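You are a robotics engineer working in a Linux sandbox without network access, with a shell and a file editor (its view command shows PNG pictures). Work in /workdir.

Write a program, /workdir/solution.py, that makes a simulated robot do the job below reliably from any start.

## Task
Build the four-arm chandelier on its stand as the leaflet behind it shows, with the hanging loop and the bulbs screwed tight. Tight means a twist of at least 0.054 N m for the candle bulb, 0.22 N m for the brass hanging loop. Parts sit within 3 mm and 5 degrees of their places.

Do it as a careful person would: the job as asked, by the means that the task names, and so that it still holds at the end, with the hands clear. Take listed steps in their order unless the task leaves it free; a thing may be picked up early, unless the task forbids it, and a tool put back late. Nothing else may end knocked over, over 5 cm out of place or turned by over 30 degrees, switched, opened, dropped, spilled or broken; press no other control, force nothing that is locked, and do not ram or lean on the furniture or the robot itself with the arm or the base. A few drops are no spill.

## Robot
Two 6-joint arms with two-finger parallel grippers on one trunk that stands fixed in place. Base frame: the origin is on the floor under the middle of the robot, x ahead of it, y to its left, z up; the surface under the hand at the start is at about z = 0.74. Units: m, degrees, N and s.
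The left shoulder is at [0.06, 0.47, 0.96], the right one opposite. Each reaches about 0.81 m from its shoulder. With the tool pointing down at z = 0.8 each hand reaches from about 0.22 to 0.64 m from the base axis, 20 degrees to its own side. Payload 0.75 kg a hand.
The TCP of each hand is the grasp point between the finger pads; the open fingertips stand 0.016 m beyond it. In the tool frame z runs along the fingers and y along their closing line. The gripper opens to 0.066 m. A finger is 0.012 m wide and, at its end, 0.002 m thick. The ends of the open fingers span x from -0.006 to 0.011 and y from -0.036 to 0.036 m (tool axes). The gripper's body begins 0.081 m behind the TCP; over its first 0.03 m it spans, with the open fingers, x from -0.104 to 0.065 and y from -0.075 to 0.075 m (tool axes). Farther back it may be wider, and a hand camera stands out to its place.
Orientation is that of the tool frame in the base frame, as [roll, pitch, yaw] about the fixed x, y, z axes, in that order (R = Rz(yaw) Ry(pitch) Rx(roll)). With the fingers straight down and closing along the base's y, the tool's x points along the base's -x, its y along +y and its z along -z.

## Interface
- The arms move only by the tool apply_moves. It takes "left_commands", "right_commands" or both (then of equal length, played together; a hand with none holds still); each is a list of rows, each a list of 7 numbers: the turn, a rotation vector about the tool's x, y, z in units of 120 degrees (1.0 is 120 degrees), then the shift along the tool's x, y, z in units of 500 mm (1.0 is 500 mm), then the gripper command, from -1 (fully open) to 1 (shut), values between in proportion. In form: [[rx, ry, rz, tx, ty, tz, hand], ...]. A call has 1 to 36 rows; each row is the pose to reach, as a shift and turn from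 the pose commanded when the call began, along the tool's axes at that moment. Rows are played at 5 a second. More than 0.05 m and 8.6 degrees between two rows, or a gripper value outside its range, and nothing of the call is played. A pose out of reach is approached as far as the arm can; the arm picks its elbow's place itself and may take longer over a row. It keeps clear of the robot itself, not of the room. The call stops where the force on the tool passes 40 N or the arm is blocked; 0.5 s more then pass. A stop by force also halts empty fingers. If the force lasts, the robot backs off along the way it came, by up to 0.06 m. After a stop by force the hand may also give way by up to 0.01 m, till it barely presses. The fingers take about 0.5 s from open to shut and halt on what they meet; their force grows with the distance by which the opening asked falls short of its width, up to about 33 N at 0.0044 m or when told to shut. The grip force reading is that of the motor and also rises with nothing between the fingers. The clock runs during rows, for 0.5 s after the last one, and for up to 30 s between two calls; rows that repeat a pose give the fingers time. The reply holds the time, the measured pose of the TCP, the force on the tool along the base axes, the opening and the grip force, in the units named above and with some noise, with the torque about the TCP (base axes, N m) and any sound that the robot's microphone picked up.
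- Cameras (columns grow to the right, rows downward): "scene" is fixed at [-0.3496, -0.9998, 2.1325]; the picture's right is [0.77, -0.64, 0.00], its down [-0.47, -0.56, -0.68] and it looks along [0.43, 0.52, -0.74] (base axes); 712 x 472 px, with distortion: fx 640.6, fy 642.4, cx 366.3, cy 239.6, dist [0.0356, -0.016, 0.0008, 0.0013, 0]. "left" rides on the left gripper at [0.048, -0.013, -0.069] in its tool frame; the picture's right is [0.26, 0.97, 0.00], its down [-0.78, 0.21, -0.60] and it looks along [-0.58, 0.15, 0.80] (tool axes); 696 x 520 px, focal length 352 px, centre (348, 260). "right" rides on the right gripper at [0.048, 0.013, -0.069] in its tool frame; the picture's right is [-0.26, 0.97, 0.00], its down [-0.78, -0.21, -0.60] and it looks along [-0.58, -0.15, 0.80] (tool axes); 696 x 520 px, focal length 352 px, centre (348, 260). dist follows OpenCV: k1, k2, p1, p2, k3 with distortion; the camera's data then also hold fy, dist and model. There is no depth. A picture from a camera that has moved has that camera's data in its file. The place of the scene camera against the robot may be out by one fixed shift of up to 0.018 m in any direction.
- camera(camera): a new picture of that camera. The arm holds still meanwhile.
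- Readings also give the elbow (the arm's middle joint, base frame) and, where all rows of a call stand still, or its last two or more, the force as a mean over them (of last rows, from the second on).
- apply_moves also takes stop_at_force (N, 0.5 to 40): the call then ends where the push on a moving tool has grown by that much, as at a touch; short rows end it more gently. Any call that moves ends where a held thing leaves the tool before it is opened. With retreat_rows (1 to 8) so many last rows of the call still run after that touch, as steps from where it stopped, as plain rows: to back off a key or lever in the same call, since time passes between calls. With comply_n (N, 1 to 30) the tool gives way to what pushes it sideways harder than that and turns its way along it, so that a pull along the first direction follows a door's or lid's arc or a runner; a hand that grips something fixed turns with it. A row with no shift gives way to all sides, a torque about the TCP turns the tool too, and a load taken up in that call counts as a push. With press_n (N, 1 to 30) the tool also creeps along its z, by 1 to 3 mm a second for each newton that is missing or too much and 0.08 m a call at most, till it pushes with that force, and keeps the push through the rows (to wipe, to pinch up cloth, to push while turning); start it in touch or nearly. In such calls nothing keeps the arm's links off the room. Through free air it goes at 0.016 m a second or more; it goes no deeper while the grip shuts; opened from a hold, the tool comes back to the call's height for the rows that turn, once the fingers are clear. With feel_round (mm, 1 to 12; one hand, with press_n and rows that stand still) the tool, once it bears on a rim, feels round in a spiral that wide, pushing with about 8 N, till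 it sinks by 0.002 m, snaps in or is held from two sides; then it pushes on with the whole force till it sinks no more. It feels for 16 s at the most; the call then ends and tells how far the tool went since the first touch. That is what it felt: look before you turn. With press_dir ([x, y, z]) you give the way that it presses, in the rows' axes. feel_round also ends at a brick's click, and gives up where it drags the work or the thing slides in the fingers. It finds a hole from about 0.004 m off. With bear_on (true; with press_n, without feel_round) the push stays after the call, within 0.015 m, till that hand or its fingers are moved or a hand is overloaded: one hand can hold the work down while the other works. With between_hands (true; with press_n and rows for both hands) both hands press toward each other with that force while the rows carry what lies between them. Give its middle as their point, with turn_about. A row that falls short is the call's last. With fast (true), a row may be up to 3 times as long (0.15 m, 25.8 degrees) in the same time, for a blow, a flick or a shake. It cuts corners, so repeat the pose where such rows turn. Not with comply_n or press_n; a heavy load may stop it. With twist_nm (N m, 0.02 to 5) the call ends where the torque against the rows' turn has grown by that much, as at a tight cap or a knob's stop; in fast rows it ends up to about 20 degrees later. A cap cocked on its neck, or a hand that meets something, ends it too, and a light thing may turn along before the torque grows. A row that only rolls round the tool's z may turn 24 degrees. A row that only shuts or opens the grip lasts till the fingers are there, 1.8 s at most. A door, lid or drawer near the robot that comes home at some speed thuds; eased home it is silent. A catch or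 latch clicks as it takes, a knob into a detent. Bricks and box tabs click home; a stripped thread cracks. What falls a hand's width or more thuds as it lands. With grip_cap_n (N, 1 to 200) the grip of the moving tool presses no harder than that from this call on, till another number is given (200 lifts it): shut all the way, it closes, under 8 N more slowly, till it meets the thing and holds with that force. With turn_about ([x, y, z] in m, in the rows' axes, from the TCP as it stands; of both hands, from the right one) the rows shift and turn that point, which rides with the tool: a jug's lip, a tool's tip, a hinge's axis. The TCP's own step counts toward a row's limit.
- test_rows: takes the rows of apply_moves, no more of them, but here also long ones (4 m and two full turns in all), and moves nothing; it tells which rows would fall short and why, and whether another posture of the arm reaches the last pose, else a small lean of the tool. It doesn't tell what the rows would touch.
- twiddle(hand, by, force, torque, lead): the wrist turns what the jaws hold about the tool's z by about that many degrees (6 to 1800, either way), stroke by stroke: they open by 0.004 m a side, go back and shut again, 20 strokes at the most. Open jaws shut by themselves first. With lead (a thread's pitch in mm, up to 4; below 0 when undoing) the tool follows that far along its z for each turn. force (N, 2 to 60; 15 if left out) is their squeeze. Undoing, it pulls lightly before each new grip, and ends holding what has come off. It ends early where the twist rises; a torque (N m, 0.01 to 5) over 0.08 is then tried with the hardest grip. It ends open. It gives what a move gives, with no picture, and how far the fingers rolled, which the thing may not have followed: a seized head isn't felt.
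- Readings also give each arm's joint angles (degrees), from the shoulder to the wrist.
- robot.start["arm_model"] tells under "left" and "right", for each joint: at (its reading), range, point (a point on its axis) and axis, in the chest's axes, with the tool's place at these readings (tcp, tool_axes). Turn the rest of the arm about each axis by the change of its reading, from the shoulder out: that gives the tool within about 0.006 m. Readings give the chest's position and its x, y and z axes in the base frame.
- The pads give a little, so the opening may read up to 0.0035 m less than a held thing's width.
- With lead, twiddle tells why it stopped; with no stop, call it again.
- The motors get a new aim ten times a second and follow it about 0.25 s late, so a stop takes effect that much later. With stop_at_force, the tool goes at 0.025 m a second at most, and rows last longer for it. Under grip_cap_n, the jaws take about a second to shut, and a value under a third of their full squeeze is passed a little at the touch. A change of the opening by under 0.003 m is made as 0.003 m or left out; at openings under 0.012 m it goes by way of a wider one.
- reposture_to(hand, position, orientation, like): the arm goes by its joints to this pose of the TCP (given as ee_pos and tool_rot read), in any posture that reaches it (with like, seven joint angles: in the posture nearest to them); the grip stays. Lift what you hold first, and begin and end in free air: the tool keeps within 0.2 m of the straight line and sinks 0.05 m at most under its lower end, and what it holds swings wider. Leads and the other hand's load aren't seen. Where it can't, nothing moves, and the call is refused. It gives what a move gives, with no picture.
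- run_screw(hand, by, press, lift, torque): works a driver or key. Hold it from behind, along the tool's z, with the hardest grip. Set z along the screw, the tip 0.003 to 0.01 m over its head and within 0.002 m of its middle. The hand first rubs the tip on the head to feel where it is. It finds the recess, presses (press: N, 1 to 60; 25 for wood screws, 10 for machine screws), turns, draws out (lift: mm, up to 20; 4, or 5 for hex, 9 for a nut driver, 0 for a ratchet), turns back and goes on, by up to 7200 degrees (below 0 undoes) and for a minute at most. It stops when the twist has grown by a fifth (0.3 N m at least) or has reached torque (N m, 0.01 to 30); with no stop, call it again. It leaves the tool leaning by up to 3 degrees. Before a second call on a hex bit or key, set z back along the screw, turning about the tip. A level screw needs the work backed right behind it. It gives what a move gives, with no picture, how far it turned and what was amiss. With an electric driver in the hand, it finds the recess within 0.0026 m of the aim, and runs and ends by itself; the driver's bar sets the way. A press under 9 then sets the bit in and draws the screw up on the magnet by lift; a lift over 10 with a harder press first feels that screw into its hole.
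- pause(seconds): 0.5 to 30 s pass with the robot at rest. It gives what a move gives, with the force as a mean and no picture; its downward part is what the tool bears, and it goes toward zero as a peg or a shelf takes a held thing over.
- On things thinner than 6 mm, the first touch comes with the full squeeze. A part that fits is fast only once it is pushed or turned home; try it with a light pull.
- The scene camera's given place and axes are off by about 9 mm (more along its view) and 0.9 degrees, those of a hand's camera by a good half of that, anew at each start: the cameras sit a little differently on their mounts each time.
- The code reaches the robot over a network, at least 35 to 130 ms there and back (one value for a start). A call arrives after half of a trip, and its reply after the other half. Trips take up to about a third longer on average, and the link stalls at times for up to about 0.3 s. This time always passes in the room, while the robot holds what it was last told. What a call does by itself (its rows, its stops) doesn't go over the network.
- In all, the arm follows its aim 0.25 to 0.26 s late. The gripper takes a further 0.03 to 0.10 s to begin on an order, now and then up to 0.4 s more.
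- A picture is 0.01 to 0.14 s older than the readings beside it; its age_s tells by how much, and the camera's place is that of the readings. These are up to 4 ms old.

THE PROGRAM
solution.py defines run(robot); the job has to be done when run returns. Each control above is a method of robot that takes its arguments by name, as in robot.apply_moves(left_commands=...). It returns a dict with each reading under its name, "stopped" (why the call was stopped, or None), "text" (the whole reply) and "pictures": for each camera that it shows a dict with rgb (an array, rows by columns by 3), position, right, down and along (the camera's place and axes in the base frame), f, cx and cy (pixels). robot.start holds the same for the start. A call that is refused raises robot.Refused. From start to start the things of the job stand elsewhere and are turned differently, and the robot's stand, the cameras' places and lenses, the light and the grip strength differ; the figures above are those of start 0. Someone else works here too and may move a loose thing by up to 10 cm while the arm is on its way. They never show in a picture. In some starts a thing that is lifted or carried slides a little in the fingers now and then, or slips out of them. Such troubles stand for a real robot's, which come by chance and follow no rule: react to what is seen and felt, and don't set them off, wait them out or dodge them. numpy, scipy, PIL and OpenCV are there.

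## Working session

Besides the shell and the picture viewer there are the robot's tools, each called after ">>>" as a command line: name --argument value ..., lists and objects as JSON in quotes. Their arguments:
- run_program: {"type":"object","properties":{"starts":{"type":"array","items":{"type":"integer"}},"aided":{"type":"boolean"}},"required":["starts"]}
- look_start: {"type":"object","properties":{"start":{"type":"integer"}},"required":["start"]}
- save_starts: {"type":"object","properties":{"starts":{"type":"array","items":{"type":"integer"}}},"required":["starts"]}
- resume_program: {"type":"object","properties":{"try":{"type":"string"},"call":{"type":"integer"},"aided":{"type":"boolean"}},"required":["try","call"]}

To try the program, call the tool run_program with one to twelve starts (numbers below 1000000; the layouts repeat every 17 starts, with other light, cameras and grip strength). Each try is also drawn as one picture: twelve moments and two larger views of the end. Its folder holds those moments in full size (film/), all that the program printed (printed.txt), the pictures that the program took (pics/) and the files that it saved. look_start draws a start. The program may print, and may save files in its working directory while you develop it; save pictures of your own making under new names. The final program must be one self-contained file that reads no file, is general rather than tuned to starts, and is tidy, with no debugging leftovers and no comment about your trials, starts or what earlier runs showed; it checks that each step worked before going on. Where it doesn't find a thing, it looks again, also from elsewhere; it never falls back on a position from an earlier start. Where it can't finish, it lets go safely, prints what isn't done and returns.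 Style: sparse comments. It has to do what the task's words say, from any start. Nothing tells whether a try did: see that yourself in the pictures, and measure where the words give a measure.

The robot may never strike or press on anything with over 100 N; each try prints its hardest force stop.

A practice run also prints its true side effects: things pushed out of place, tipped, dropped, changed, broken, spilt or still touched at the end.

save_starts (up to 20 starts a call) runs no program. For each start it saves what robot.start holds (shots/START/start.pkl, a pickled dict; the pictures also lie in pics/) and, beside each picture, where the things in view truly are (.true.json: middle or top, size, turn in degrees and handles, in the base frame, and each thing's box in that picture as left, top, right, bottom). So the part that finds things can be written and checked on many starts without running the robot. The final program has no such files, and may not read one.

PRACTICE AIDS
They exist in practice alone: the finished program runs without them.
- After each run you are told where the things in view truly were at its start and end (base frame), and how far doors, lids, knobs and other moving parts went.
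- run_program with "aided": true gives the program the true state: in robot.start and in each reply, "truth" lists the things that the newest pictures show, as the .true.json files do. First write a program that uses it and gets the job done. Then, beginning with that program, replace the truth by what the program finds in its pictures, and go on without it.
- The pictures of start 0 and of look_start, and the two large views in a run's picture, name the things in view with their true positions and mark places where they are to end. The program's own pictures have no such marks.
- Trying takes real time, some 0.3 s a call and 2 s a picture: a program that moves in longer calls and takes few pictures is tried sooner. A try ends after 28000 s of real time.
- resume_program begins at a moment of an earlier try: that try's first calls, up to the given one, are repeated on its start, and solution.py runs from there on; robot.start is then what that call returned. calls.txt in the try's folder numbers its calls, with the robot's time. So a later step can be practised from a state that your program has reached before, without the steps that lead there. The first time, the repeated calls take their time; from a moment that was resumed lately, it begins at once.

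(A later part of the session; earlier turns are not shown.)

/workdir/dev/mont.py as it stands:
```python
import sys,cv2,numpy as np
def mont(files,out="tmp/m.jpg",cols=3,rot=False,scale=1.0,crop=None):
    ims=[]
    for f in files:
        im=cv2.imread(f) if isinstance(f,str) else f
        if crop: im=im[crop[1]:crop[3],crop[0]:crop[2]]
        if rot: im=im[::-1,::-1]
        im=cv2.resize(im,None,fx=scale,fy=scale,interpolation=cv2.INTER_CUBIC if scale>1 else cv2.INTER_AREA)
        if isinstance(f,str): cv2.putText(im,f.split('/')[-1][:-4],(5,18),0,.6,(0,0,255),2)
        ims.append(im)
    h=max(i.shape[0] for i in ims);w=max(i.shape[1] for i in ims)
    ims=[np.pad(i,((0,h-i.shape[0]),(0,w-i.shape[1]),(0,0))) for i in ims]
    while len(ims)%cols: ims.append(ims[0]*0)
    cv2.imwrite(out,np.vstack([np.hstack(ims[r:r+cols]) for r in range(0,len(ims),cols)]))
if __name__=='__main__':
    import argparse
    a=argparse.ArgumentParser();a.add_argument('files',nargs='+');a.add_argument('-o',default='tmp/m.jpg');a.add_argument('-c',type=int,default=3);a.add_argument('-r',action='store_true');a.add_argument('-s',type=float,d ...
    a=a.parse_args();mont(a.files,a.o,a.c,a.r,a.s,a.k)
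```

```bash
cd /workdir; cat dev/s40_world.py dev/s15_parts.py
```

```text
# ---------------------------------------------------------------- estimation

UNSEEN = 0.3


def spread(shift, angle):
    """Standard deviations of a twist from mm and degrees, each one number or three."""
    return np.r_[np.broadcast_to(shift, 3) * MM, np.broadcast_to(angle, 3) * DEG]


def about(point, R=np.eye(3)):
    """Maps a twist about a point, along axes R, to the same motion about the base's origin."""
    return np.block([[R, np.cross(point, R, axisb=0, axisc=0)], [np.zeros((3, 3)), R]])


class Belief:
    """One Gaussian over the errors of both arms and the poses of all things."""
    SIZE = 200

    def __init__(self):
        self.cov = np.zeros((self.SIZE, self.SIZE))
        self.members = []

    def join(self, member, count):
        first = sum(len(m.ids) for m in self.members)
        self.members.append(member)
        return np.arange(first, first + count)

    def blur(self, ids, deviations, keep=1.0):
        self.cov[ids] *= keep
        self.cov[:, ids] *= keep
        self.cov[ids, ids] += np.square(deviations)

    def saved(self):
        return [m.value for m in self.members]

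    def state(self):
        return self.saved(), self.cov.copy()

    def restore(self, state):
        self.move(state[0], np.zeros(self.SIZE))
        self.cov = state[1].copy()

    def move(self, saved, change):
        for member, value in zip(self.members, saved):
            member.value = member.changed(value, change[member.ids])


class Thing:
    """A pose in the frame of its parent: the base (None), a hand or another thing."""
    changed = staticmethod(nudged)

    def __init__(self, belief, kind):
        self.belief, self.kind, self.shape = belief, kind, SHAPES[kind]
        self.ids = belief.join(self, 6)
        self.parent, self.value = None, np.eye(4)
        self.known, self.last, self.confirmed = False, None, False

    def put(self, T, deviations, parent=None):
        self.parent, self.value, self.known = parent, T, True
        self.belief.blur(self.ids, deviations, keep=0)

    def loosen(self, deviations, pivot=None):
        """Allows for a shift and a turn about a point of the parent's frame."""
        A = about(np.zeros(3) if pivot is None else pivot - self.value[:3, 3]) * deviations
        self.belief.cov[np.ix_(self.ids, self.ids)] += A @ A.T

    def lose(self):
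        self.last, self.known = self.middle(), False

    def carriers(self):
        """The thing and those on which it rides."""
        return [self] + (self.parent.carriers() if isinstance(self.parent, Thing) else [])

    def pose(self):
        return self.parent.pose() @ self.value if self.parent else self.value

    def jacobian(self):
        J = self.parent.jacobian().copy() if self.parent else np.zeros((6, Belief.SIZE))
        J[:, self.ids] = about(self.pose()[:3, 3], self.parent.pose()[:3, :3] if self.parent else np.eye(3))
        return J

    def attach(self, parent):
        """Changes the parent and keeps both the pose and what is known about it."""
        T, J = self.pose(), self.jacobian()
        self.parent, self.value = parent, inv(parent.pose()) @ T if parent else T
        new = self.jacobian()
        own = new[:, self.ids].copy()
        new[:, self.ids] = 0
        A = np.eye(Belief.SIZE)
        A[self.ids] = np.linalg.solve(own, J - new)
        self.belief.cov = A @ self.belief.cov @ A.T

    def middle(self):
        return apply(self.pose(), self.shape.middle)


class Limb:
    """Where a hand truly is: offsets of the joints, the base and the camera, and a slack that fades as it moves."""
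    changed = staticmethod(np.add)
    SLACK = spread(0.5, 0.1)
    PRIOR = np.r_[0.8, 0.8, 0.8, 3.0, 2.0, 1.5, spread((5, 4, 3), 0.4), spread(5, 0.25), SLACK]

    def __init__(self, belief, side):
        self.belief, self.side = belief, side
        self.ids, self.value = belief.join(self, 24), np.zeros(24)
        belief.blur(self.ids, self.PRIOR)
        self.mount = pose((0.0477, 0.0126 * MIRROR[side], -0.0694), rz(90 + 14.85 * MIRROR[side]) @ rx(-36.6))
        self.q, self.width, self.q_seen = np.zeros(6), OPEN, np.zeros(6)
        self.cached = None, None

    def base(self, value):
        return nudged(pose(SHOULDER[self.side]), value[6:12]) @ pose(-SHOULDER[self.side])

    def pose(self, q=None, value=None):
        q, value = self.q if q is None else q, self.value if value is None else value
        return nudged(self.base(value) @ forward(self.side, q + value[:6]), value[18:])

    def joints_for(self, T):
        return inverse(self.side, inv(self.base(self.value)) @ nudged(T, -self.value[18:])) - self.value[:6]

    def camera(self, q=None):
        return self.pose(q) @ self.lens()

    def lens(self):
        return nudged(self.mount, self.value[12:18])

    def jacobian(self):
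        if not np.array_equal(self.cached[0], self.q):
            T, J = self.pose(), np.zeros((6, Belief.SIZE))
            J[:, self.ids] = about(T[:3, 3]) @ np.array(
                [twist_between(T, self.pose(value=self.value + step)) for step in np.eye(24) * 1e-4]).T / 1e-4
            self.cached = self.q, J
        return self.cached[1]

    def camera_jacobian(self):
        J = self.jacobian().copy()
        J[:, self.ids[12:18]] = about(self.camera()[:3, 3], self.pose()[:3, :3])
        return J

    def fade(self):
        keep = np.exp(-norm(self.q - self.q_seen) / 25 - 0.02)
        self.value = np.r_[self.value[:18], self.value[18:] * keep]
        self.belief.blur(self.ids[18:], self.SLACK * np.sqrt(1 - keep ** 2), keep)
        self.belief.blur(self.ids[:18], self.PRIOR[:18] * 0.006)
        self.q_seen = self.q


class Finger:
    kind, shape = "finger", FINGERTIP

    def __init__(self, hand, sign):
        self.hand, self.sign = hand, sign

    def pose(self):
        return self.hand.pose() @ pose((0, self.sign * self.hand.width / 2, 0), np.diag([1, self.sign, 1]))

    def jacobian(self):
        return self.hand.jacobian()


class View(Picture):
    def __init__(self, hand, data):
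        super().__init__(data)
        axes = Rotation.from_matrix(np.array([data["right"], data["down"], data["along"]]).T).as_matrix()
        self.hand, self.width = hand, hand.width
        self.q = inverse(hand.side, pose(data["position"], axes) @ inv(hand.mount))

    def camera(self):
        return self.hand.camera(self.q)

    def agreement(self, things, least=25):
        """The share of the things' outlines that lies on edges; UNSEEN if too little of them is in view."""
        sizes = {thing: len(self.outlines[thing]) for thing in things if thing in self.outlines}
        total = sum(sizes.values())
        return sum(size * self.support[thing] for thing, size in sizes.items()) / total if total > least else UNSEEN

    def fingers(self):
        back = inv(self.hand.pose(self.q))
        return lambda X: finger_distance(apply(back, X), self.width) - 0.8 * MM


class Outline:
    """The visible edges of a shape in one view, kept in the shape's own frame."""

    def __init__(self, view, shape, T, others, camera=None, cell=4):
        self.view = view
        camera = view.camera() if camera is None else camera
        eye = camera[:3, 3]
        self.points, self.normals = shape.contour(apply(inv(T), eye))
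        X, u, n, _ = self.seen(camera, T)
        inside = np.flatnonzero(view.holds(u) & ((X - eye) @ camera[:3, 2] > 0.02))
        keep = inside[spaced(u[inside], n[inside], cell)]
        self.whole = len(keep) * len(u) / max(len(inside), 1)
        if len(keep):
            rays = X[keep] - eye
            blockers = [] if shape is FINGERTIP else [view.fingers(), placed(shape, T)]
            for other in others:
                to = other.middle() - eye
                if (norm(rays * np.clip(rays @ to / (rays * rays).sum(1), 0, 1)[:, None] - to) < other.shape.reach).any():
                    blockers.append(placed(other.shape, other.pose()))
            keep = keep[~hidden(X[keep], eye, blockers)] if blockers else keep
        self.points, self.normals = self.points[keep], self.normals[keep]

    def __len__(self):
        return len(self.points)

    def seen(self, camera, T):
        """Points, pixels, normals in the picture, and how far each edge moves per twist of the shape."""
        X, M = apply(T, self.points), self.normals @ T[:3, :3].T
        u, depth = self.view.project(camera, X)
        across = M @ camera[:3, :2]
        slope = M * (self.view.f / np.maximum(depth, 0.01) / np.maximum(norm(across), 0.1))[:, None]
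        return X, u, unit(across), np.hstack([slope, np.cross(X, slope)])

    def measure(self, camera, T, width):
        """Rows, offsets and weights of the edges found within about width pixels."""
        _, u, n, rows = self.seen(camera, T)
        offsets, weights = self.view.edges_near(u, n, width)
        noise = 0.35 ** 2 + (0.12 * MM * norm(rows[:, :3])) ** 2 + (width - 1) ** 2 / 4
        weights = weights / (1 + (1.5 * offsets / width) ** 2) ** 2 / noise
        return rows, offsets, weights / (3 + len(u) / 60)

    def support(self, camera, T):
        """The share of the outline that lies on edges of the picture."""
        _, u, n, rows = self.seen(camera, T)
        offsets, weights = self.view.edges_near(u, n, 1.5)
        width = np.hypot(0.9, 0.25 * MM * norm(rows[:, :3]))
        return np.mean(np.minimum(2 * weights, 1) * np.exp(-0.5 * (offsets / width) ** 2))


def search(view, camera, X, n, cov, extra=None, count=500):
    """The twist, drawn from cov, that lays the points X best on edges; a cross-entropy search."""
    rng = np.random.default_rng(0)
    pick = rng.permutation(len(X))[:200]
    X, n = X[pick], n[pick]
    scales, axes = np.linalg.eigh(cov)
    basis = axes * np.sqrt(scales.clip(0))
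    mean, root = np.zeros(6), np.eye(6) * 1.2
    for _ in range(8):
        draws = mean + rng.normal(size=(count, 6)) @ root.T
        draws[0] = mean
        twists = draws @ basis.T
        centre = X.mean(0)
        shifts = twists[:, :3] + np.cross(twists[:, 3:], centre) + centre
        turns = Rotation.from_rotvec(twists[:, 3:]).as_matrix().transpose(0, 2, 1)
        u = view.project(camera, (X - centre) @ turns + shifts[:, None])[0]
        width = np.clip(0.45 * np.median(norm(u.std(0))), 1.5, 12)
        score = np.exp(-0.5 * (view.gaps(u, n) / width) ** 2).mean(1) - 0.003 * (draws ** 2).sum(1)
        if extra:
            score += extra(lambda Y: view.project(camera, (Y - centre) @ turns + shifts[:, None])[0])
        best = draws[np.argsort(-score)[:count // 35]]
        mean, root = best[:4].mean(0), np.linalg.cholesky(0.8 * np.cov(best.T) + 0.15 * root @ root.T)
    return basis @ mean


class World:
    def __init__(self):
        self.belief = Belief()
        self.tray = Thing(self.belief, "tray")
        self.parts = [Thing(self.belief, kind) for kind, count in COUNTS.items() for _ in range(count)]
        self.body, self.leaflet = self.parts[0], None

    def things(self, *but):
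        return [t for t in [self.tray] + self.parts if all(c.known for c in t.carriers()) and t not in but]

    def obstacles(self, *but):
        """The known things, and a lost chandelier where it was last seen."""
        lost = not self.body.known and self.body.last is not None
        return self.things(*but) + [t for t in self.parts if lost and t not in but and self.body in t.carriers()
                                    and (t.known or t is self.body)]

    def tray_edge(self, X):
        """How far points lie within the tray's nearest edge, and the way out over it."""
        local = apply(inv(self.tray.pose()), X)[..., :2]
        depth = self.tray.shape.high[:2] - np.abs(local)
        return depth.min(-1), (np.sign(local) * (depth == depth.min(-1)[..., None])) @ self.tray.pose()[:3, :2].T

    def ground(self, X):
        local = apply(inv(self.tray.pose()), X)[..., :2]
        return np.where((np.abs(local) < self.tray.shape.high[:2]).all(-1), TRAY, TABLE)

    def absorb(self, view, hint=None):
        """Corrects the belief by one picture."""
        hand, belief = view.hand, self.belief
        now, (hand.q, hand.width) = (hand.q, hand.width), (view.q, view.width)
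        hand.fade()
        before, tries = belief.state(), []
        for doubt in (0, 0.25):
            belief.restore(before)
            belief.blur(hand.ids[:12], hand.PRIOR[:12] * doubt)
            self.correct(view, hint)
            agreement = view.agreement([t for t in self.things() if t.parent is not hand], 100)
            tries.append((agreement - doubt / 4, belief.state(), view.outlines, view.support))
            if agreement > 0.55 or agreement == UNSEEN:
                break
        _, best, view.outlines, view.support = max(tries, key=lambda entry: entry[0])
        belief.restore(best)
        view.over_tray = inv(self.tray.pose()) @ view.camera()
        hand.q, hand.width = now

    def spot(self, view, thing, plays, pivot=None, witnesses=None):
        """Takes a picture in, giving a thing more and more play until it fits; says how well it does."""
        view.hand.fade()
        before, tries = self.belief.state(), []
        for k, play in enumerate(plays):
            self.belief.restore(before)
            thing.loosen(play, pivot)
            self.absorb(view)
            agreement = view.agreement(witnesses or [thing])
            tries.append((agreement - 0.06 * k, agreement, self.belief.state(), view.outlines, view.support))
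            if agreement > 0.55 or agreement == UNSEEN:
                break
        _, agreement, best, view.outlines, view.support = max(tries, key=lambda entry: entry[0])
        self.belief.restore(best)
        return agreement

    def correct(self, view, extra):
        hand, belief = view.hand, self.belief
        saved, change = belief.saved(), np.zeros(Belief.SIZE)
        cov = belief.cov.copy()
        fingers = [Finger(hand, 1), Finger(hand, -1)] if hand.width > 0.06 else []
        things = fingers + self.things()

        def outline(thing):
            return Outline(view, thing.shape, thing.pose(), [] if thing in fingers else self.things(thing))

        outlines = {t: o for t in things for o in [outline(t)] if len(o) >= 10}
        relative = {t: t.jacobian() - hand.camera_jacobian() for t in things}

        def doubt(thing):
            rows = outlines[thing].seen(hand.camera(), thing.pose())[3]
            return np.sqrt(np.mean((rows @ relative[thing] @ cov @ relative[thing].T * rows).sum(1)))

        def align(mover, group, extra):
            nonlocal change, cov
            J = relative[mover]
            X, n = (np.vstack(v) for v in zip(*[outlines[t].seen(hand.camera(), t.pose())[:3:2] for t in group]))
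            S = J @ cov @ J.T
            twist = search(view, hand.camera(), X, n, S, extra, 3000 if extra else 500)
            gain = cov @ J.T @ np.linalg.pinv(S, 1e-12)
            change, cov = change + gain @ twist, cov - 0.999 * gain @ J @ cov
            belief.move(saved, change)

        def unsure(thing):
            scales = np.repeat([1, thing.shape.reach / 3], 3)
            return isinstance(thing.parent, Limb) or np.diag(cov)[thing.ids] @ scales ** 2 > (2 * MM) ** 2

        groups = {mover: [] for mover in things}
        for thing in outlines:
            groups[fingers[0] if thing in fingers else next(filter(unsure, thing.carriers()), self.tray)].append(thing)
        for mover, group in groups.items():
            if group and max(map(doubt, group)) > 2.5:
                align(mover, group, extra if mover is self.tray else None)
                outlines.update({t: o for t in group for o in [outline(t)] if len(o) >= 10})

        used = dict(outlines)
        for width in (3, 2.5, 2, 1.5, 1.3, 1.3):
            camera = hand.camera()
            H, b = np.zeros_like(cov), np.zeros(Belief.SIZE)
            for thing, edges in used.items():
                rows, offsets, weights = edges.measure(camera, thing.pose(), width)
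                J = relative[thing]
                information = rows.T @ (rows * weights[:, None])
                H += J.T @ information @ J
                b += J.T @ (rows.T @ (weights * offsets) + information @ J @ change)
            cov = np.linalg.solve(np.eye(Belief.SIZE) + belief.cov @ H, belief.cov)
            change = cov @ b
            belief.move(saved, change)
            if width < 2:
                support = {t: o.support(hand.camera(), t.pose()) for t, o in outlines.items()}
                used = {t: o for t, o in outlines.items() if support[t] > 0.3}
        belief.cov = (cov + cov.T) / 2
        view.outlines, view.support = outlines, support


# ---------------------------------------------------------------- the parts, in mm, each standing on z = 0

def chain(*corners):
    return list(zip(corners, corners[1:]))


def post(radius, height, at):
    return Lathe(*chain((0, 0), (radius, 0), (radius, height), (0, height)), at=at)


def bush(inner, outer, height, at=(0, 0, 0)):
    return Lathe(*chain((inner, 0), (outer, 0), (outer, height), (inner, height), (inner, 0)), at=at)


COLUMNS = (-112.5, -37.5, 37.5, 112.5)
SHAPES = {
    "tray": Shape(
        Box((-159, -390, -12), (159, 390, 0), step=3),
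        *[Box((x - 10.5, 343, 0), (x + 10.5, 377, 17)) for x in COLUMNS],
        *[post(4.6, 7, (x, 185, 0)) for x in COLUMNS],
        *[post(9.4, 10.2, (x, -265, 0)) for x in COLUMNS],
        *[bush(7.6, 18, 14.5, (x, -335.3, 0)) for x in COLUMNS]),
    "body": Shape(
        Lathe(*chain((0, 0), (76, 0), (76, 14)), [(76, 14), (75, 16.7), (72.5, 17.7)],
              *chain((72.5, 17.7), (17.4, 17.7), (11, 35.5)), [(11, 35.5), (30, 45.5), (46.1, 62.7)],
              *chain((46.1, 62.7), (46.1, 87.3), (4.9, 87.3), (4.9, 191), (3, 193), (0, 193)), hidden=(0, 3, 4, 7, 8)),
        *[Box((20, -4.05, 87.3), (38.1, 4.05, 87.3), yaw, hollow=True) for yaw in (0, 90, 180, 270)]),
    "arm": Shape(
        Box((-9, -4.2, 0), (9, 4.2, 23.3)),
        Tube([(3.9, 22), (4.5, 30.1), (8, 40.1), (20.6, 48.4), (32.4, 42.8), (41, 29.9), (48.6, 14.8),
              (63.1, 4.2), (78.5, 6), (89.6, 18), (91.1, 37)], 3.8),
        Lathe(*chain((0, 36.5), (14.2, 36.5), (14.2, 38.4), (9.2, 38.4), (9.2, 80), (8.2, 83.4), (7.5, 83.4),
                     (7.5, 65), (0, 65)), at=(91.1, 0, 0), hidden=(3, 4, 7))),
    "plate": Shape(Lathe(*chain((5.3, 0), (26.4, 0), (26.4, 7.5)), [(26.4, 7.5), (16, 10.3), (5.3, 12)],
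                         [(5.3, 12), (5.3, 0)])),
    "baluster": Shape(Lathe([(5, 0), (9, 0)], [(9, 0), (17.4, 7), (22.8, 18), (21.2, 29), (15.3, 42), (10.4, 52)],
                            *chain((10.4, 52), (5, 52), (5, 0)))),
    "bead": Shape(Lathe([(5, 0), (8.2, 0)], [(8.2, 0), (14.1, 6), (16.85, 15), (14.1, 24), (8.2, 30)],
                        *chain((8.2, 30), (5, 30), (5, 0)), hidden=(0, 1))),
    "loop": Shape(
        Lathe(*chain((0, 0), (13.1, 0), (13.1, 13)), [(13.1, 13), (8.9, 16.7), (0, 18)], hidden=(1,)),
        Tube([(14.8 * np.sin(a), 32.3 - 14.8 * np.cos(a)) for a in np.linspace(0, 2 * np.pi, 13)], 3.6)),
    "pan": Shape(Lathe(*chain((10, 0), (14.1, 0), (27, 6.4), (27, 15), (25.4, 15), (25.4, 6.6), (10, 1.8), (10, 0)),
                       hidden=(0,))),
    "sleeve": Shape(bush(10.1, 13.55, 40)),
    "bulb": Shape(Lathe(*chain((0, 0), (6.6, 0), (6.6, 18.4), (7.9, 18.4)),
                        [(7.9, 18.4), (11.4, 29), (16.3, 41), (17.8, 54), (15.6, 68), (11, 81), (5.3, 91), (0, 96.8)],
                        hidden=(1,))),
}
FINGERTIP = Shape(Wedge((-8.7, 12.9, 1.55, 10.1, -6), (-1.5, 8.3, -0.25, 1.25, 15.8)))
LEAFLET = Box((0, -210, 0), (100, 210, 295), step=50)
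FURNITURE = [Box((-300, -617, 700), (185, 617, 850), step=500), Box((-300, -1100, 700), (275, -655, 1300), step=500)]
TABLE, TRAY = 0.740, 0.752
COUNTS = {"body": 1, "arm": 4, "plate": 1, "baluster": 1, "bead": 1, "loop": 1, "pan": 4, "sleeve": 4, "bulb": 4}
SYMMETRY = {"body": 90, "arm": 360, "loop": 180}
PAINT = {"body": "body", "arm": "arm", "plate": "brass", "baluster": "teal", "bead": "amber", "loop": "brass",
         "pan": "brass", "sleeve": "ivory", "bulb": "white"}
CORE = {"body": (0, 0, 70), "arm": (91.1, 0, 55), "plate": (12, 0, 8), "baluster": (0, 0, 22), "bead": (0, 0, 15),
        "loop": (0, 0, 9), "pan": (18, 0, 7), "sleeve": (0, 0, 20), "bulb": (0, 0, 55)}
RIVALS = {"pan": "plate", "plate": "pan"}
LYING = {"body": [], "arm": [rx(90), rx(-90)], "plate": [rx(180)], "baluster": [rx(90)], "bead": [rx(90)],
         "loop": [rx(100)], "pan": [rx(180)], "sleeve": [rx(90)], "bulb": [rx(80)]}
```

```bash
cd /workdir; cat dev/s50_find.py; cat dev/s20_kin.py
```

```text
# ---------------------------------------------------------------- finding things

WOOD, GREEN = np.array([0.13, 0.24]), np.array([-0.14, 0.04])


def tints(view):
    """Logarithms of red to green, green to blue, and of the brightness."""
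    r, g, b = np.log(cv2.GaussianBlur(view.rgb, (0, 0), 1).astype(np.float32) + 8).transpose(2, 0, 1)
    return np.dstack([r - g, g - b, g])


def colour_cast(views):
    """The shift of tint that lays the commonest colours on those of the tray and the table."""
    pixels = np.vstack([tints(v)[::3, ::3].reshape(-1, 3) for v in views])
    counts = np.histogram2d(*pixels[pixels[:, 2] > 4.2, :2].T, 200, [(-0.5, 0.5)] * 2)[0]
    counts = ndimage.gaussian_filter(counts, 2)
    shifts = np.indices((49, 49)).reshape(2, -1).T - 24
    score = np.prod([counts[tuple((shifts + int(100) + (c * 200).astype(int)).T)] for c in (WOOD, GREEN)], axis=0)
    return shifts[score.argmax()] / 200


def near(tint, centre, widths):
    return np.exp(-0.5 * (((tint[..., :2] - centre) / widths) ** 2).sum(-1)).astype(np.float32)


def tray_hint(view, tray):
    """Scores a guess by wood inside the tray's rim and the table's green outside."""
    tint = tints(view)[..., :2] - view.hand.cast
    wood = cv2.GaussianBlur(near(tint, WOOD, (0.04, 0.05)) - near(tint, GREEN, (0.05, 0.04)), (0, 0), 2)
    grid = np.mgrid[-0.19:0.2:0.02, -0.47:0.48:0.02, 0:1].reshape(3, -1).T
    depth = (tray.shape.high[:2] - np.abs(grid[:, :2])).min(1)
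    X = apply(tray.pose(), grid[depth < 0.06])
    sign = np.sign(depth[depth < 0.06]).astype(np.float32)
    return lambda project: (lambda u: 2 * (view.sample(wood, u) * view.holds(u) * sign).mean(1))(project(X))


def ramp(x, low, high):
    return np.clip((x - low) / (high - low), 0, 1)


def paints(view):
    """For each paint, how much every second pixel looks like it."""
    tint = tints(view)[::2, ::2] - [*view.hand.cast, 0]
    red, yellow, light = tint.transpose(2, 0, 1)
    wood = near(tint, WOOD, (0.03, 0.04)) > 0.5
    light = light - (np.median(light[wood]) if wood.sum() > 500 else 5.1)
    white = ramp(-np.abs(red - 0.01), -0.08, -0.05) * ramp(-np.abs(yellow - 0.06), -0.18, -0.13) * ramp(light, -0.6, -0.3)
    glare = np.maximum(ramp(light, 0.25, 0.4), view.rgb[::2, ::2, 1] > 250)
    brass = np.maximum(ramp(yellow - 0.5 * red, 0.24, 0.36) * ramp(red, -0.1, -0.02), 0.8 * glare)
    black = ramp(-light, 0.6, 0.9)
    paper = cv2.morphologyEx(1.0 * (np.abs(red) < 0.07) * (light > 0.12), cv2.MORPH_CLOSE, np.ones((9, 9)))
    ivory = ramp(-np.abs(red - 0.015), -0.1, -0.07) * ramp(-np.abs(yellow - 0.1), -0.22, -0.17)
    return {"white": white, "ivory": ivory, "paper": paper, "brass": brass, "arm": np.maximum(brass, black),
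            "body": np.max([brass, black, ramp(red - 0.3 * yellow, 0.1, 0.15)], axis=0),
            "teal": ramp(-red, 0.25, 0.4) * ramp(-yellow, -0.2, -0.1),
            "amber": ramp(red, 0.2, 0.32) * ramp(yellow, 0.5, 0.8)}


def sphere(count):
    z = np.linspace(-1, 1, count + 2)[1:-1]
    angle = np.arange(count) * np.pi * (3 - 5 ** 0.5)
    return np.c_[np.cos(angle) * np.sqrt(1 - z * z), np.sin(angle) * np.sqrt(1 - z * z), z]


SIGHTS = sphere(160)


@lru_cache(None)
def stencil(kind, sight):
    """Edge points, their normals and points within the outline, as seen from one side."""
    shape, way = SHAPES[kind], SIGHTS[sight]
    eye, across = shape.middle + 0.3 * way, np.linalg.svd(way[None])[2][1:].T
    X, N = shape.contour(eye)
    keep = spaced(X @ across + 0.3, N @ across, shape.reach / 25)
    keep = keep[~hidden(X[keep], eye, [shape.distance])]
    edges = farthest(np.c_[X[keep], N[keep] * 2 * MM], 80)
    skin = shape.skin[np.argsort(-shape.skin @ way)]
    skin = skin[spaced(skin @ across + 0.3, np.ones((len(skin), 2)), shape.reach / 20)]
    margin = cKDTree(X[keep] @ across).query(skin @ across)[0]
    return edges[:, :3], edges[:, 3:], farthest(skin[margin >= np.median(margin)], 24)


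@lru_cache(None)
def rests(kind):
    """The ways in which a part can lie on level ground, standing first."""
    shape, rng, found = SHAPES[kind], np.random.default_rng(0), [ry(1.0 if kind == "arm" else 0)]
    arms = shape.hull - shape.skin.mean(0)
    for R in LYING[kind]:
        for size in np.geomspace(6, 0.3, 12):
            tries = Rotation.from_rotvec(rng.normal(size=(40, 3)) * [1, 1, 0] * size * DEG).as_matrix() @ R
            R = max([R, *tries], key=lambda R: (arms @ R[2]).min())
        found.append(R)
    return found


class Finder:
    """Looks for parts in a set of views whose cameras are known."""
    STEP = 5 * MM

    def __init__(self, world, views):
        self.world, self.views = world, views
        self.cameras = [world.tray.pose() @ v.over_tray for v in views]
        self.paints = [{name: (255 * p).astype(np.uint8) for name, p in paints(v).items()} for v in views]
        self.free = [self.beside_fingers(v, c) for v, c in zip(views, self.cameras)]
        if world.leaflet is None:
            world.leaflet = self.leaflet()
        for k, free in enumerate(self.free):
            free[self.sheet(k, world.leaflet) > 0] = 0
        for thing in world.things(world.tray):
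            self.cover(thing)

    @staticmethod
    def beside_fingers(view, camera):
        pixels = np.mgrid[:view.size[1]:4, :view.size[0]:4][::-1].transpose(1, 2, 0)
        rays = np.insert((pixels - view.centre) / view.f, 2, 1, axis=2)
        fingers = view.fingers()
        free = np.min([fingers(apply(camera, rays * depth)) for depth in np.arange(0.012, 0.11, 0.004)], axis=0) > MM
        return free.repeat(2, 0).repeat(2, 1).astype(np.uint8)

    def sheet(self, k, T):
        corners = LEAFLET.middle + LEAFLET.half * [[-1, -1, -1], [-1, 1, -1], [-1, 1, 1], [-1, -1, 1]]
        u, depth = self.views[k].project(self.cameras[k], apply(T, corners))
        mask = np.zeros_like(self.free[k])
        return cv2.fillPoly(mask, [(u * 8).astype(np.int32)], 255, cv2.LINE_AA, 4) if depth.min() > 0.02 else mask

    def leaflet(self):
        papers = [(p["paper"] / np.float32(128) - 1) * free for p, free in zip(self.paints, self.free)]

        def standing(p):
            return self.world.tray.pose() @ pose((p[0], p[1], TABLE - TRAY), rz(p[2] * 100) @ ry(p[3] * 100))

        def cost(p):
            return -sum((self.sheet(k, standing(p)) * paper).sum() for k, paper in enumerate(papers))

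        best = min(([0.23, y, 0, 0.25] for y in np.arange(-0.2, 0.2, 0.05)), key=cost)
        for _ in range(2):
            simplex = np.vstack([best, best + 0.03 * np.eye(4)])
            best = minimize(cost, best, method="Nelder-Mead", options={"initial_simplex": simplex, "maxfev": 150}).x
        return standing(best)

    def cover(self, thing):
        for view, camera, free in zip(self.views, self.cameras, self.free):
            u, depth = view.project(camera, apply(thing.pose(), thing.shape.skin))
            u, depth = u[view.holds(u, 0)], depth[view.holds(u, 0)]
            if len(u):
                mask = np.zeros_like(free)
                mask[tuple((u[:, ::-1] / 2).astype(int).T)] = 1
                size = int(min(2 * MM * view.f / np.median(depth), 15))
                free[cv2.morphologyEx(mask, cv2.MORPH_CLOSE, np.ones((size | 1,) * 2, np.uint8)) > 0] = 0

    def read(self, k, image, u):
        at = (np.clip(u, 0, self.views[k].size - 2) / 2 + 0.25).astype(int)
        return image[at[..., 1], at[..., 0]] * self.views[k].holds(u)

    def painted(self, kind, X, size=3):
        """How well all views agree that the part's paint is at these points."""
        seen, total = 0, 0.2
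        for k, view in enumerate(self.views):
            u = view.project(self.cameras[k], X)[0]
            free = self.read(k, self.free[k], u)
            paint = cv2.blur(cv2.dilate(self.paints[k][PAINT[kind]] * self.free[k], np.ones((size, size))), (size, size))
            seen, total = seen + free * self.read(k, paint, u) / 255, total + free
        return seen / total

    def likeness(self, kind, poses, blur=None):
        """Scores poses by paint, and by edges within blur of the outline's if that is given."""
        middles = poses[:, :3, :3] @ SHAPES[kind].middle + poses[:, :3, 3]
        sums = np.zeros((4, len(poses)))
        for k, (view, camera) in enumerate(zip(self.views, self.cameras)):
            u, depth = view.project(camera, middles)
            shown = np.flatnonzero(view.holds(u, -20) & (depth > 0.03))
            if not len(shown):
                continue
            T, weight = poses[shown], np.minimum(0.35 / depth[shown], 1.5) ** 2
            sights = (np.einsum("ni,nij->nj", camera[:3, 3] - middles[shown], T[:, :3, :3]) @ SIGHTS.T).argmax(1)
            used, index = np.unique(sights, return_inverse=True)
            edges, normals, faces = (np.array(a) for a in zip(*[stencil(kind, s) for s in used]))
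            turns = T[:, :3, :3].transpose(0, 2, 1)
            u = view.project(camera, faces[index] @ turns + T[:, None, :3, 3])[0]
            free = self.read(k, self.free[k], u)
            sums[:2, shown] += weight * np.mean([free * self.read(k, self.paints[k][PAINT[kind]], u) / 255, free], axis=2)
            if blur:
                u, depth = view.project(camera, edges[index] @ turns + T[:, None, :3, 3])
                gaps = view.gaps(u, normals[index] @ (turns @ camera[:3, :2]))
                free = self.read(k, self.free[k], u)
                close = np.exp(-0.5 * gaps ** 2 / (0.9 ** 2 + (blur * view.f / np.maximum(depth, 0.03)) ** 2))
                sums[2:, shown] += weight * np.mean([free * close, free], axis=2)
        paint, edges = sums[0::2] / (sums[1::2] + 0.15)
        return edges * ramp(paint, -0.2, 0.8) if blur else paint

    def grounded(self, kind, turns, points):
        """Poses with the part's core over these points and its lowest point on the tray or the table."""
        poses = np.tile(np.eye(4), (len(points), 1, 1))
        poses[:, :3, :3], poses[:, :3, 3] = turns, points - turns @ (np.array(CORE[kind]) * MM)
        for T in np.array_split(poses, len(poses) // 2000 + 1):
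            X = SHAPES[kind].hull @ T[:, :3, :3].transpose(0, 2, 1) + T[:, None, :3, 3]
            T[:, 2, 3] += (self.world.ground(X) - X[..., 2]).max(1)
        return poses

    def guesses(self, kind, rest, grid):
        core = rest[2] @ (np.array(CORE[kind]) * MM) - (SHAPES[kind].hull @ rest[2]).min()
        grid = grid + UP * (self.world.ground(grid) + core - grid[:, 2])[:, None]
        paint = self.painted(kind, grid)
        grid = grid[np.argsort(-paint)[:min((paint > 0.45).sum(), 1200)]]
        period = SYMMETRY.get(kind, 0) if abs(rest[2, 2]) > 0.99 else 180 if kind == "sleeve" else 360
        yaws = np.arange(0, max(period, 1), 7.5 if kind in ("arm", "body") else 15)
        inside, outward = self.world.tray_edge(grid)
        brink, level = np.abs(inside) < SHAPES[kind].reach, np.ones(len(grid), bool)
        attitudes = [(level, np.eye(3), rest)]
        if kind == "arm" and rest[2, 2] > 0.99:
            attitudes += [(brink, np.eye(3), ry(tilt)) for tilt in (-9, 13)]
        elif kind != "body":
            brink &= (inside < 4 * MM) | (kind == "arm")
            attitudes += [(brink, Rotation.from_rotvec(np.cross(UP, outward[brink]) * tilt * DEG).as_matrix(), rest)
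                          for tilt in (11, 22, 33) if brink.any()]
        poses = [self.grounded(kind, tilts @ rz(yaw) @ R, grid[chosen]) for (chosen, tilts, R), yaw in product(attitudes, yaws)
                 if chosen.any()]
        return np.vstack([np.zeros((0, 4, 4))] + [T[self.likeness(kind, T) > 0.5] for T in poses])

    def refined(self, kind, T):
        rng, middle = np.random.default_rng(0), SHAPES[kind].middle
        for size in (1, 0.6, 0.35):
            twists = rng.normal(size=(120, 6)) * spread((3, 3, 1), (3, 3, 6)) * size
            twists[0] = 0
            poses = np.tile(T, (120, 1, 1))
            poses[:, :3, :3] = Rotation.from_rotvec(twists[:, 3:]).as_matrix() @ T[:3, :3]
            poses[:, :3, 3] = apply(T, middle) + twists[:, :3] - poses[:, :3, :3] @ middle
            scores = self.likeness(kind, poses, 1.5 * MM * size)
            T = poses[scores.argmax()]
        return T

    def polished(self, kind, start):
        """The pose fitted to the edges in all views, and how well it fits."""
        T, prior = start, np.diag(spread(3, 4) ** -2)
        for widths in ((2.5, 2, 1.5), (1.5, 1.3)):
            outlines = [(Outline(v, SHAPES[kind], T, self.world.things(), c), c) for v, c in zip(self.views, self.cameras)]
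            outlines = [(o, c) for o, c in outlines if len(o) >= 10]
            for width in widths:
                H, b = prior, -prior @ twist_between(start, T)
                for outline, camera in outlines:
                    rows, offsets, weights = outline.measure(camera, T, width)
                    rows = rows @ about(T[:3, 3])
                    H, b = H + rows.T @ (rows * weights[:, None]), b + rows.T @ (weights * offsets)
                T = nudged(T, np.linalg.solve(H, b))
        support = sum(len(o) * o.support(c, T) for o, c in outlines) / (sum(len(o) for o, _ in outlines) + 10)
        if kind in ("pan", "plate"):
            bore = self.painted(kind, apply(T, Lathe.ring(12) * 7.6 * MM + UP * (11 if kind == "plate" else 1.5) * MM), 1)
            support += (bore.mean() - 0.6) * (0.25 if kind == "plate" else -0.25)
        return support * ramp(self.likeness(kind, T[None])[0], -0.2, 0.75), T

    def turned(self, T):
        """The body's pose, turned from its former heading till its slots and the arms in them lie on edges."""
        body, slots = self.world.body, Shape(*SHAPES["body"].solids[1:])
        poses = pose(T[:3, 3], rz(heading(body.value[:, 0]) + np.arange(-45, 45, 1.5)))
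        arms = [part for part in self.world.parts if part.parent is body and part.kind == "arm" and part.known]
        score = sum(self.likeness("arm", poses @ arm.value, 2 * MM) for arm in arms) + np.zeros(len(poses))
        for k, (view, camera) in enumerate(zip(self.views, self.cameras)):
            X = apply(poses, slots.points)
            u, depth = view.project(camera, X)
            along = unit(view.project(camera, X + slots.tangents @ poses[:, :3, :3].swapaxes(1, 2) * MM)[0] - u)
            gaps = view.gaps(u, along[..., ::-1] * [1, -1]) * depth / view.f
            score += (np.exp(-0.5 * (gaps / (1.5 * MM)) ** 2) * self.read(k, self.free[k], u)).mean(1) / len(self.views)
        return poses[score.argmax()]

    def oddness(self, kind, rest, T):
        """How unlikely an attitude is: lying, overturned, or tipped with nothing to tip over."""
        inside = self.world.tray_edge(apply(T, SHAPES[kind].middle))[0]
        brink = -SHAPES[kind].reach < inside < (SHAPES[kind].reach if kind == "arm" else 6 * MM)
        lying = (0.2 if kind in RIVALS else 0.04) * (rest[2, 2] < 0.99)
        return lying + 0.15 * ramp(abs(lean(T) - lean(rest)), 6, 14) * (not brink)

    def candidates(self, kind, attitudes, grid, count):
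        """Scores and poses; a part that looks like another has to beat that one in its place."""
        found = []
        for rest in rests(kind)[attitudes]:
            poses = self.guesses(kind, rest, grid)
            scores = np.concatenate([self.likeness(kind, T, 2.2 * MM) for T in np.array_split(poses, len(poses) // 2000 + 1)])
            middles = poses[:, :3, :3] @ SHAPES[kind].middle + poses[:, :3, 3]
            for _ in range(count):
                if scores.max(initial=0) > 0.3:
                    best = scores.argmax()
                    T = self.refined(kind, poses[best])
                    score, T = self.polished(kind, self.turned(T) if kind == "body" else T)
                    if kind in RIVALS and score > 0.4:
                        other = RIVALS[kind]
                        margin = score - self.polished(other, self.refined(other, T))[0]
                        score *= margin > (0.07 if kind == "plate" else -0.09)
                        if DEBUG: print('     margin',kind,T[:2,3],round(margin,2))
                    found.append((score - self.oddness(kind, rest, T), T, kind))
                    scores[norm(middles - middles[best]) < min(0.8 * SHAPES[kind].reach, 0.025)] = 0
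        return found

    def vacant(self, kind, T):
        X = apply(T, SHAPES[kind].skin[::3])
        return all(np.mean(placed(t.shape, t.pose())(X) < 1.5 * MM) < 0.2 for t in self.world.things(self.world.tray))

    def stand(self, thing, T):
        """Takes a found pose over; what is nearly upright on the ground stands on it."""
        ground = self.world.ground(T[:3, 3])
        if lean(T) < 5 and abs(T[2, 3] - ground) < 3 * MM and thing.kind != "arm":
            loose = 0.1 if thing.kind == "body" else 1
            thing.put(pose((*T[:2, 3], ground), rz(heading(T[:, 0]))), spread((1.5, 1.5, 0.6 * loose), (loose, loose, 2)))
        else:
            X = apply(T, thing.shape.hull)
            sunk = (self.world.ground(X) - X[:, 2]).max()
            thing.put(shifted(T, UP * sunk * (abs(sunk) < 4 * MM)), spread((1.5, 1.5, 1), 2))

    def find(self, things, grid):
        """Gives the best fitting poses over the grid to those of the things that have none."""
        for group in (("body",), ("baluster", "bead"), ("plate", "pan"), ("arm",), ("bulb", "sleeve"), ("loop",)):
            pool = []
            for attitudes, enough in ((slice(1), 0.62), (slice(1, None), 0.45), (slice(None), 0.42)):
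                missing = [t for t in things if t.kind in group and not t.known]
                for kind in dict.fromkeys(t.kind for t in missing):
                    pool += self.candidates(kind, attitudes, grid, len(missing) + 3)
                if DEBUG and missing: print('  ',group,enough,[(k[:3],round(float(s),2),round(lean(T)),*(T[:2,3]*1000).astype(int).tolist()) for s,T,k in sorted(pool,key=lambda e:-e[0]) if s>.3])
                for score, T, kind in sorted(pool, key=lambda entry: -entry[0]):
                    thing = next((t for t in missing if t.kind == kind and not t.known), None)
                    if thing and score > enough and self.vacant(kind, T):
                        self.stand(thing, T)
                        thing.score=score
                        self.cover(thing)

# ---------------------------------------------------------------- the arm's geometry

SHOULDER = {"left": np.array([0.06, 0.47, 0.96]), "right": np.array([0.06, -0.47, 0.96])}
MIRROR = {"left": -1.0, "right": 1.0}
UPPER_ARM, FOREARM, HAND = np.array([0.0595, 0.0, 0.3]), 0.3, 0.1997
DOWN = np.diag([-1.0, 1.0, -1.0])
OPEN = 0.066
JOINTS = np.array([[-100, -60, 21, -150, 20, -162], [140, 66, 141, 150, 122, 162]])


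def elbow(side, q):
    return SHOULDER[side] + rz(MIRROR[side] * q[..., 0]) @ ry(q[..., 1]) @ UPPER_ARM


def forward(side, q):
    m = MIRROR[side]
    fore = rz(m * q[..., 0]) @ ry(q[..., 1] + q[..., 2])
    R = fore @ rz(m * q[..., 3]) @ ry(q[..., 4]) @ rz(m * q[..., 5])
    return pose(elbow(side, q) + fore[..., 2] * FOREARM + R[..., 2] * HAND, R)


def inverse(side, T):
    """Joint angles for poses of the tool; out of reach, those of the stretched arm."""
    m, upper = MIRROR[side], norm(UPPER_ARM)
    wrist = T[..., :3, 3] - T[..., :3, 2] * HAND - SHOULDER[side]
    cosine = np.clip((norm(wrist) ** 2 - upper ** 2 - FOREARM ** 2) / (2 * upper * FOREARM), -1, 1)
    bend, crank, swing = np.arccos(cosine), np.arctan2(UPPER_ARM[0], UPPER_ARM[2]), heading(wrist)
    pitch = (np.arctan2(norm(wrist[..., :2]), wrist[..., 2]) - crank
             - np.arctan2(FOREARM * np.sin(bend), upper + FOREARM * cosine)) / DEG
    bend = (bend + crank) / DEG
    M = (rz(swing) @ ry(pitch + bend)).swapaxes(-1, -2) @ T[..., :3, :3]
    return np.stack([m * swing, pitch, bend, m * heading(M[..., 2]), lean(M), m * heading(M[..., 2, :2] * [-1, 1])], -1)


def strain(q):
    """How awkward postures are; infinite beyond the joints' ranges."""
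    slack = np.minimum(q - JOINTS[0], JOINTS[1] - q)
    cost = (np.clip(1 - slack / [20, 6, 20, 70, 18, 30], 0, 1) ** 2).sum(-1)
    return np.where(slack.min(-1) < 0, np.inf, cost)


def friction(q):
    """By how many degrees each joint's command has to lead it: against sagging, and toward where it goes."""
    upper = (ry(q[1]) @ UPPER_ARM)[0]
    reach = norm((apply(forward("right", q), -0.1 * UP) - SHOULDER["right"])[:2])
    return (np.array([0, -0.31 - 1.62 * (reach + upper), -0.08 - 0.96 * (reach - upper), 0, 0, 0]),
            np.array([0.14, 0.49 + 0.98 * (reach + upper), 0.15 + 0.89 * (reach - upper), 0.12, 0.2, 0.19]))
```

```bash
cd /workdir; ls runs 2>/dev/null | tail -5; ls; cat tmp/tr.py | head -40; cat dev/lib.py; cat tmp/fd.py; cat tmp/sv.py
```

```text
026_start4
026_start6
026_start7
026_start8
026_start9
__pycache__
bak
dev
pics
runs
shots
solution.py
start0
tmp
import pickle,sys,re,numpy as np,os
# log lines with the true body pose
run,s,a,b=sys.argv[1],sys.argv[2],int(sys.argv[3]),int(sys.argv[4])
d=f'runs/{run}_start{s}'
L={n:r for n,_,_,r in pickle.load(open(d+'/log.pkl','rb'))} if os.path.exists(d+'/log.pkl') else {}
X=os.environ.get('X','look|settle|CHECK');K=os.environ.get('K','body');last=None
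for l in open(d+'/log.txt'):
    m=re.match(r'\[\s*(\d+) #(\d+)\] (.*)',l)
    if not m or not a<=int(m.group(2))<=b or re.search(X,m.group(3)): continue
    n=int(m.group(2));t=re.sub(r'(\d\.\d{3})\d',r'\1',re.sub(r' +',' ',m.group(3)))[:int(os.environ.get('W',110))]
    tr=' '.join(f"{np.round(np.array(x['centre'])*1000).astype(int).tolist()} y{x['yaw']:.0f} t{x['tilt']}" for x in L.get(n,{}).get('truth',[]) if re.search(K,x['name']))
    print(n,t,'   <<'+tr if tr!=last and tr else '');last=tr or last
import pickle,sys,json,os,time,glob
for f in sorted(glob.glob('/workdir/dev/s[0-9][0-9]_*.py')): exec(compile(open(f).read(),f,'exec'))
sys.path.insert(0,'/workdir/dev')
from mont import mont
exec(open('/workdir/dev/devtools.py').read())

class _U(pickle.Unpickler):
    def persistent_load(s,p): return None if p=='robot' else SHAPES[p[1]]
    def find_class(s,m,n): return globals()[n] if n in globals() and not m.startswith(('numpy','scipy','builtins')) else Job if n=='DevJob' else super().find_class(m,n)
def snap(run,n):
    with open(f'/workdir/runs/{run}/b_{n}.pkl','rb') as f: world,hand,q,width,png,f_,centre=_U(f).load()
    v=View.__new__(View);Picture.__init__(v,dict(rgb=cv2.imdecode(png,1),f=f_,cx=centre[0]+.5,cy=centre[1]+.5));v.hand,v.q,v.width=hand,q,width
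    return world,hand,v
def cp(run,n):
    with open(f'/workdir/runs/{run}/cp_{n}.pkl','rb') as f: return _U(f).load()[1]
def tile(ims,c=2,path='/workdir/tmp/m.jpg'):
    ims=ims+[ims[0]*0]*(-len(ims)%c);cv2.imwrite(path,np.vstack([np.hstack(ims[k:k+c]) for k in range(0,len(ims),c)]))
def plot(x,y,c=None,title='',xl=None,yl=None,size=(420,300)):
    W,H=size;im=np.full((H,W,3),255,np.uint8);xl=xl or (np.min(x),np.max(x)+1e-9);yl=yl or (np.min(y),np.max(y)+1e-9)
    f=lambda a,b:(int(40+(a-xl[0])/(xl[1]-xl[0])*(W-50)),int(H-20-(b-yl[0])/(yl[1]-yl[0])*(H-40)))
    for t in np.linspace(0,1,5):
        a,b=xl[0]+t*(xl[1]-xl[0]),yl[0]+t*(yl[1]-yl[0])
        cv2.line(im,f(a,yl[0]),f(a,yl[1]),(220,)*3);cv2.line(im,f(xl[0],b),f(xl[1],b),(220,)*3)
        cv2.putText(im,f'{a:.3g}',(f(a,0)[0]-15,H-5),0,.35,0);cv2.putText(im,f'{b:.3g}',(0,f(0,b)[1]+4),0,.35,0)
    for k,(a,b) in enumerate(zip(x,y)): cv2.circle(im,f(a,b),2,(0,0,220) if c is None or c[k]>0 else (220,0,0) if c[k]<0 else (0,160,0),-1)
    cv2.putText(im,title,(45,13),0,.45,0);return im
class _P(pickle.Pickler):
    def persistent_id(s,o): return ('shape',next(k for k,v in SHAPES.items() if v is o)) if isinstance(o,Shape) and o is not FINGERTIP else None
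def dump(o,path):
    with open(path,'wb') as f: _P(f).dump(o)
def load(path):
    with open(path,'rb') as f: return _U(f).load()
def calls(run): return sorted(int(f.split('_')[-1][:-4]) for f in glob.glob(f'/workdir/runs/{run}/b_*.pkl'))
def truth_at(run,n):
    L=pickle.load(open(f'/workdir/runs/{run}/log.pkl','rb'));return next(r for k,_,_,r in L if k==n).get('truth',[])
exec(open('dev/lib.py').read())
DEBUG=bool(os.environ.get('D'))
for run in sys.argv[1:]:
    t0=time.process_time();world,views=load(f'tmp/sv_{run}.pkl');out=[]
    for v in views: Picture.__init__(v,dict(rgb=v.rgb,f=v.f,cx=v.centre[0]+.5,cy=v.centre[1]+.5))
    E=Eyes.__new__(Eyes);E.world=world;E.find(views,apply(world.tray.pose(),grid((-0.21,-0.56),(0.29,0.5))))
    s=int(run.split('start')[1])%17
    d=json.load(open(glob.glob(f'shots/{s}/pics/*scene*.true.json')[0]));d=d if isinstance(d,list) else d.get('things',d)
    left=[p for p in world.parts if p.known];sc=[]
    for t in d:
        k=NAMES.get(t['name'])
        if not k: continue
        c=np.array(t['centre']);P=[p for p in left if p.kind==k];p=min(P,key=lambda p:norm(p.middle()-c),default=None)
        if p is None or norm(p.middle()-c)>.02: out.append(f"MISS {k}{(c*1000).round()} t{t['tilt']}");continue
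        left.remove(p);l=lean(p.pose());l=min(l,180-l) if k in('sleeve','bead') else l;tt=min(t['tilt'],180-t['tilt']) if k in('sleeve','bead') else t['tilt']
        if abs(l-tt)>6: out.append(f"TILT {k}{(c*1000).round()} {t['tilt']}->{l:.0f} s{p.score:.2f}")
        elif p.score<.55: out.append(f"low {k} t{tt} {p.score:.2f}")
        if k=='body': out.append(f"yaw {wrap(heading(p.pose()[:,0])-t['yaw']-45,90):.1f}")
    out+=[f"EXTRA {p.kind}{(p.middle()*1000).round()} l{lean(p.pose()):.0f} s{p.score:.2f}" for p in left if p.kind not in('bulb','loop') or p.score<.55]
    out+=[f'no {p.kind}' for p in world.parts if not p.known and p.kind in('bulb','loop')]
    print(run[4:],f'{time.process_time()-t0:.0f}s',*out,sep=' | ',flush=True)
exec(open('dev/lib.py').read())
for run in sys.argv[1:]:
    S=[snap(run,n) for n in calls(run)[:12]]
    world=S[0][0];H={m.side:m for m in world.belief.members if isinstance(m,Limb)}
    V={s:[v for _,h,v in S if h.side==s] for s in H}
    for s in H:
        for v in V[s]: v.hand=H[s]
    views=[v for p in zip_longest(*V.values()) for v in p if v]
    for v in views: world.absorb(v,tray_hint(v,world.tray))
    for v in views: world.absorb(v);v.gap_maps=None;v.channels=None;v.outlines=v.support=None
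    dump((world,views),f'tmp/sv_{run}.pkl');print(run,world.tray.pose()[:3,3])
```

```bash
cd /workdir; export OMP_NUM_THREADS=1 OPENBLAS_NUM_THREADS=1; ls runs | grep 026; ls runs/026_start*/log.pkl; K='body' W=170 python tmp/tr.py 026 13 25 110
```

```text
026_start1
026_start10
026_start13
026_start14
026_start15
026_start16
026_start3
026_start4
026_start6
026_start7
026_start8
026_start9
runs/026_start1/log.pkl
runs/026_start10/log.pkl
runs/026_start3/log.pkl
runs/026_start9/log.pkl
28 found body [ 0.494 -0.049 0.752] lean 0.200 yaw -45 score 0.770 
28 found arm [0.479 0.312 0.752] lean 1.500 yaw -90 score 0.790 
28 found arm [0.554 0.312 0.752] lean 0.500 yaw -90 score 0.790 
28 found arm [0.329 0.312 0.753] lean 1.200 yaw -90 score 0.780 
28 found arm [0.404 0.312 0.753] lean 1.300 yaw -90 score 0.760 
28 found plate [0.283 0.114 0.752] lean 25.200 yaw -9 score 0.800 
28 found baluster [0.359 0.116 0.752] lean 0.600 yaw 0 score 0.710 
28 found bead [0.486 0.065 0.752] lean 0.500 yaw 4 score 0.810 
28 found loop [0.548 0.121 0.751] lean 0.200 yaw 41 score 0.650 
28 found pan [ 0.302 -0.111 0.752] lean 0.500 yaw 5 score 0.850 
28 found pan [ 0.291 -0.024 0.752] lean 0.500 yaw 1 score 0.830 
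28 found pan [ 0.589 -0.201 0.75 ] lean 0.600 yaw -1 score 0.740 
28 found pan [ 0.333 -0.232 0.752] lean 0.800 yaw -7 score 0.720 
28 found sleeve [ 0.482 -0.435 0.751] lean 0.200 yaw -10 score 0.800 
28 found sleeve [ 0.588 -0.433 0.751] lean 0.300 yaw -6 score 0.740 
28 found sleeve [ 0.404 -0.314 0.752] lean 0.400 yaw -10 score 0.720 
28 found sleeve [ 0.61 -0.363 0.75 ] lean 88.400 yaw 93 score 0.670 
28 found bulb [ 0.404 -0.384 0.752] lean 0.800 yaw -15 score 0.890 
28 found bulb [ 0.479 -0.385 0.751] lean 0.800 yaw -5 score 0.850 
28 found bulb [ 0.554 -0.384 0.751] lean 0.500 yaw 5 score 0.850 
28 found bulb [ 0.329 -0.384 0.752] lean 0.700 yaw 12 score 0.830 
28 berth [ 0.364 -0.164 0.752] from [ 0.494 -0.049 0.752] cost 1.826 
28 plan pan right cost 3.385 take 0.000 grip 4 put 
30 grasp pan support 0.730 moved [-0.1 -0.3 -0.1 -0.1 0.2 0.1] 
34 shut 0.000 width 0.051 for 0.054 
36 watch pan 0.757 [-0.1 -0.4 0.9 0.4 0. -0.4] 
36 deliver pan right 3.386 put 
38 watch pan 0.737 [ 0. 0. -6.8 -0.3 -0.6 -0.6] 
40 down pan height 0.001 drop 0 
43 rests pan 0 0.686 [-0.7 -0.1 -0.3 -0.4 0.7 0. ] 
43 plan pan right cost 3.319 take 0.000 grip 4 put 
45 grasp pan support 0.723 moved [-0.6 -0.3 -0.1 -0.1 -0. 0.1] 
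48 shut 0.000 width 0.052 for 0.054 
50 watch pan 0.747 [ 0. -0.1 0.9 -0.3 -0. -0.3] 
50 deliver pan right 3.320 put 
53 watch pan 0.749 [ 0.2 -0. -0.2 -0.1 0.3 -0.3] 
55 down pan height -0.003 drop 0 
58 rests pan 0 0.702 [ 0.1 0.9 -0.4 0.6 -0.4 0. ] 
58 drag 0.060 right 14.774 turn -44.712 yaw to be -89.790 
60 grasp body support 0.873 moved [-0.2 0. -0. -0. 0. -0. ] 
63 shut 0.001 width 0.009 for 0.009 
64 STOP apply_moves {} stopped in row 4 (right hand): the force on the tool passed its limit at 40 N (the readings are from after the stop); the commanded pose is now the me 
73 found body [ 0.49 -0.053 0.752] lean 0.200 yaw -45 score 0.790 
73 berth [ 0.364 -0.164 0.752] from [ 0.49 -0.053 0.752] cost 1.009 
73 drag 0.060 right 14.769 turn -44.606 yaw to be -89.786 
75 grasp body support 0.873 moved [-0.4 0. -0. -0. 0. -0.1] 
78 shut 0.000 width 0.009 for 0.009 
79 STOP apply_moves {} stopped in row 4 (right hand): the force on the tool passed its limit at 40 N (the readings are from after the stop); the commanded pose is now the me 
```

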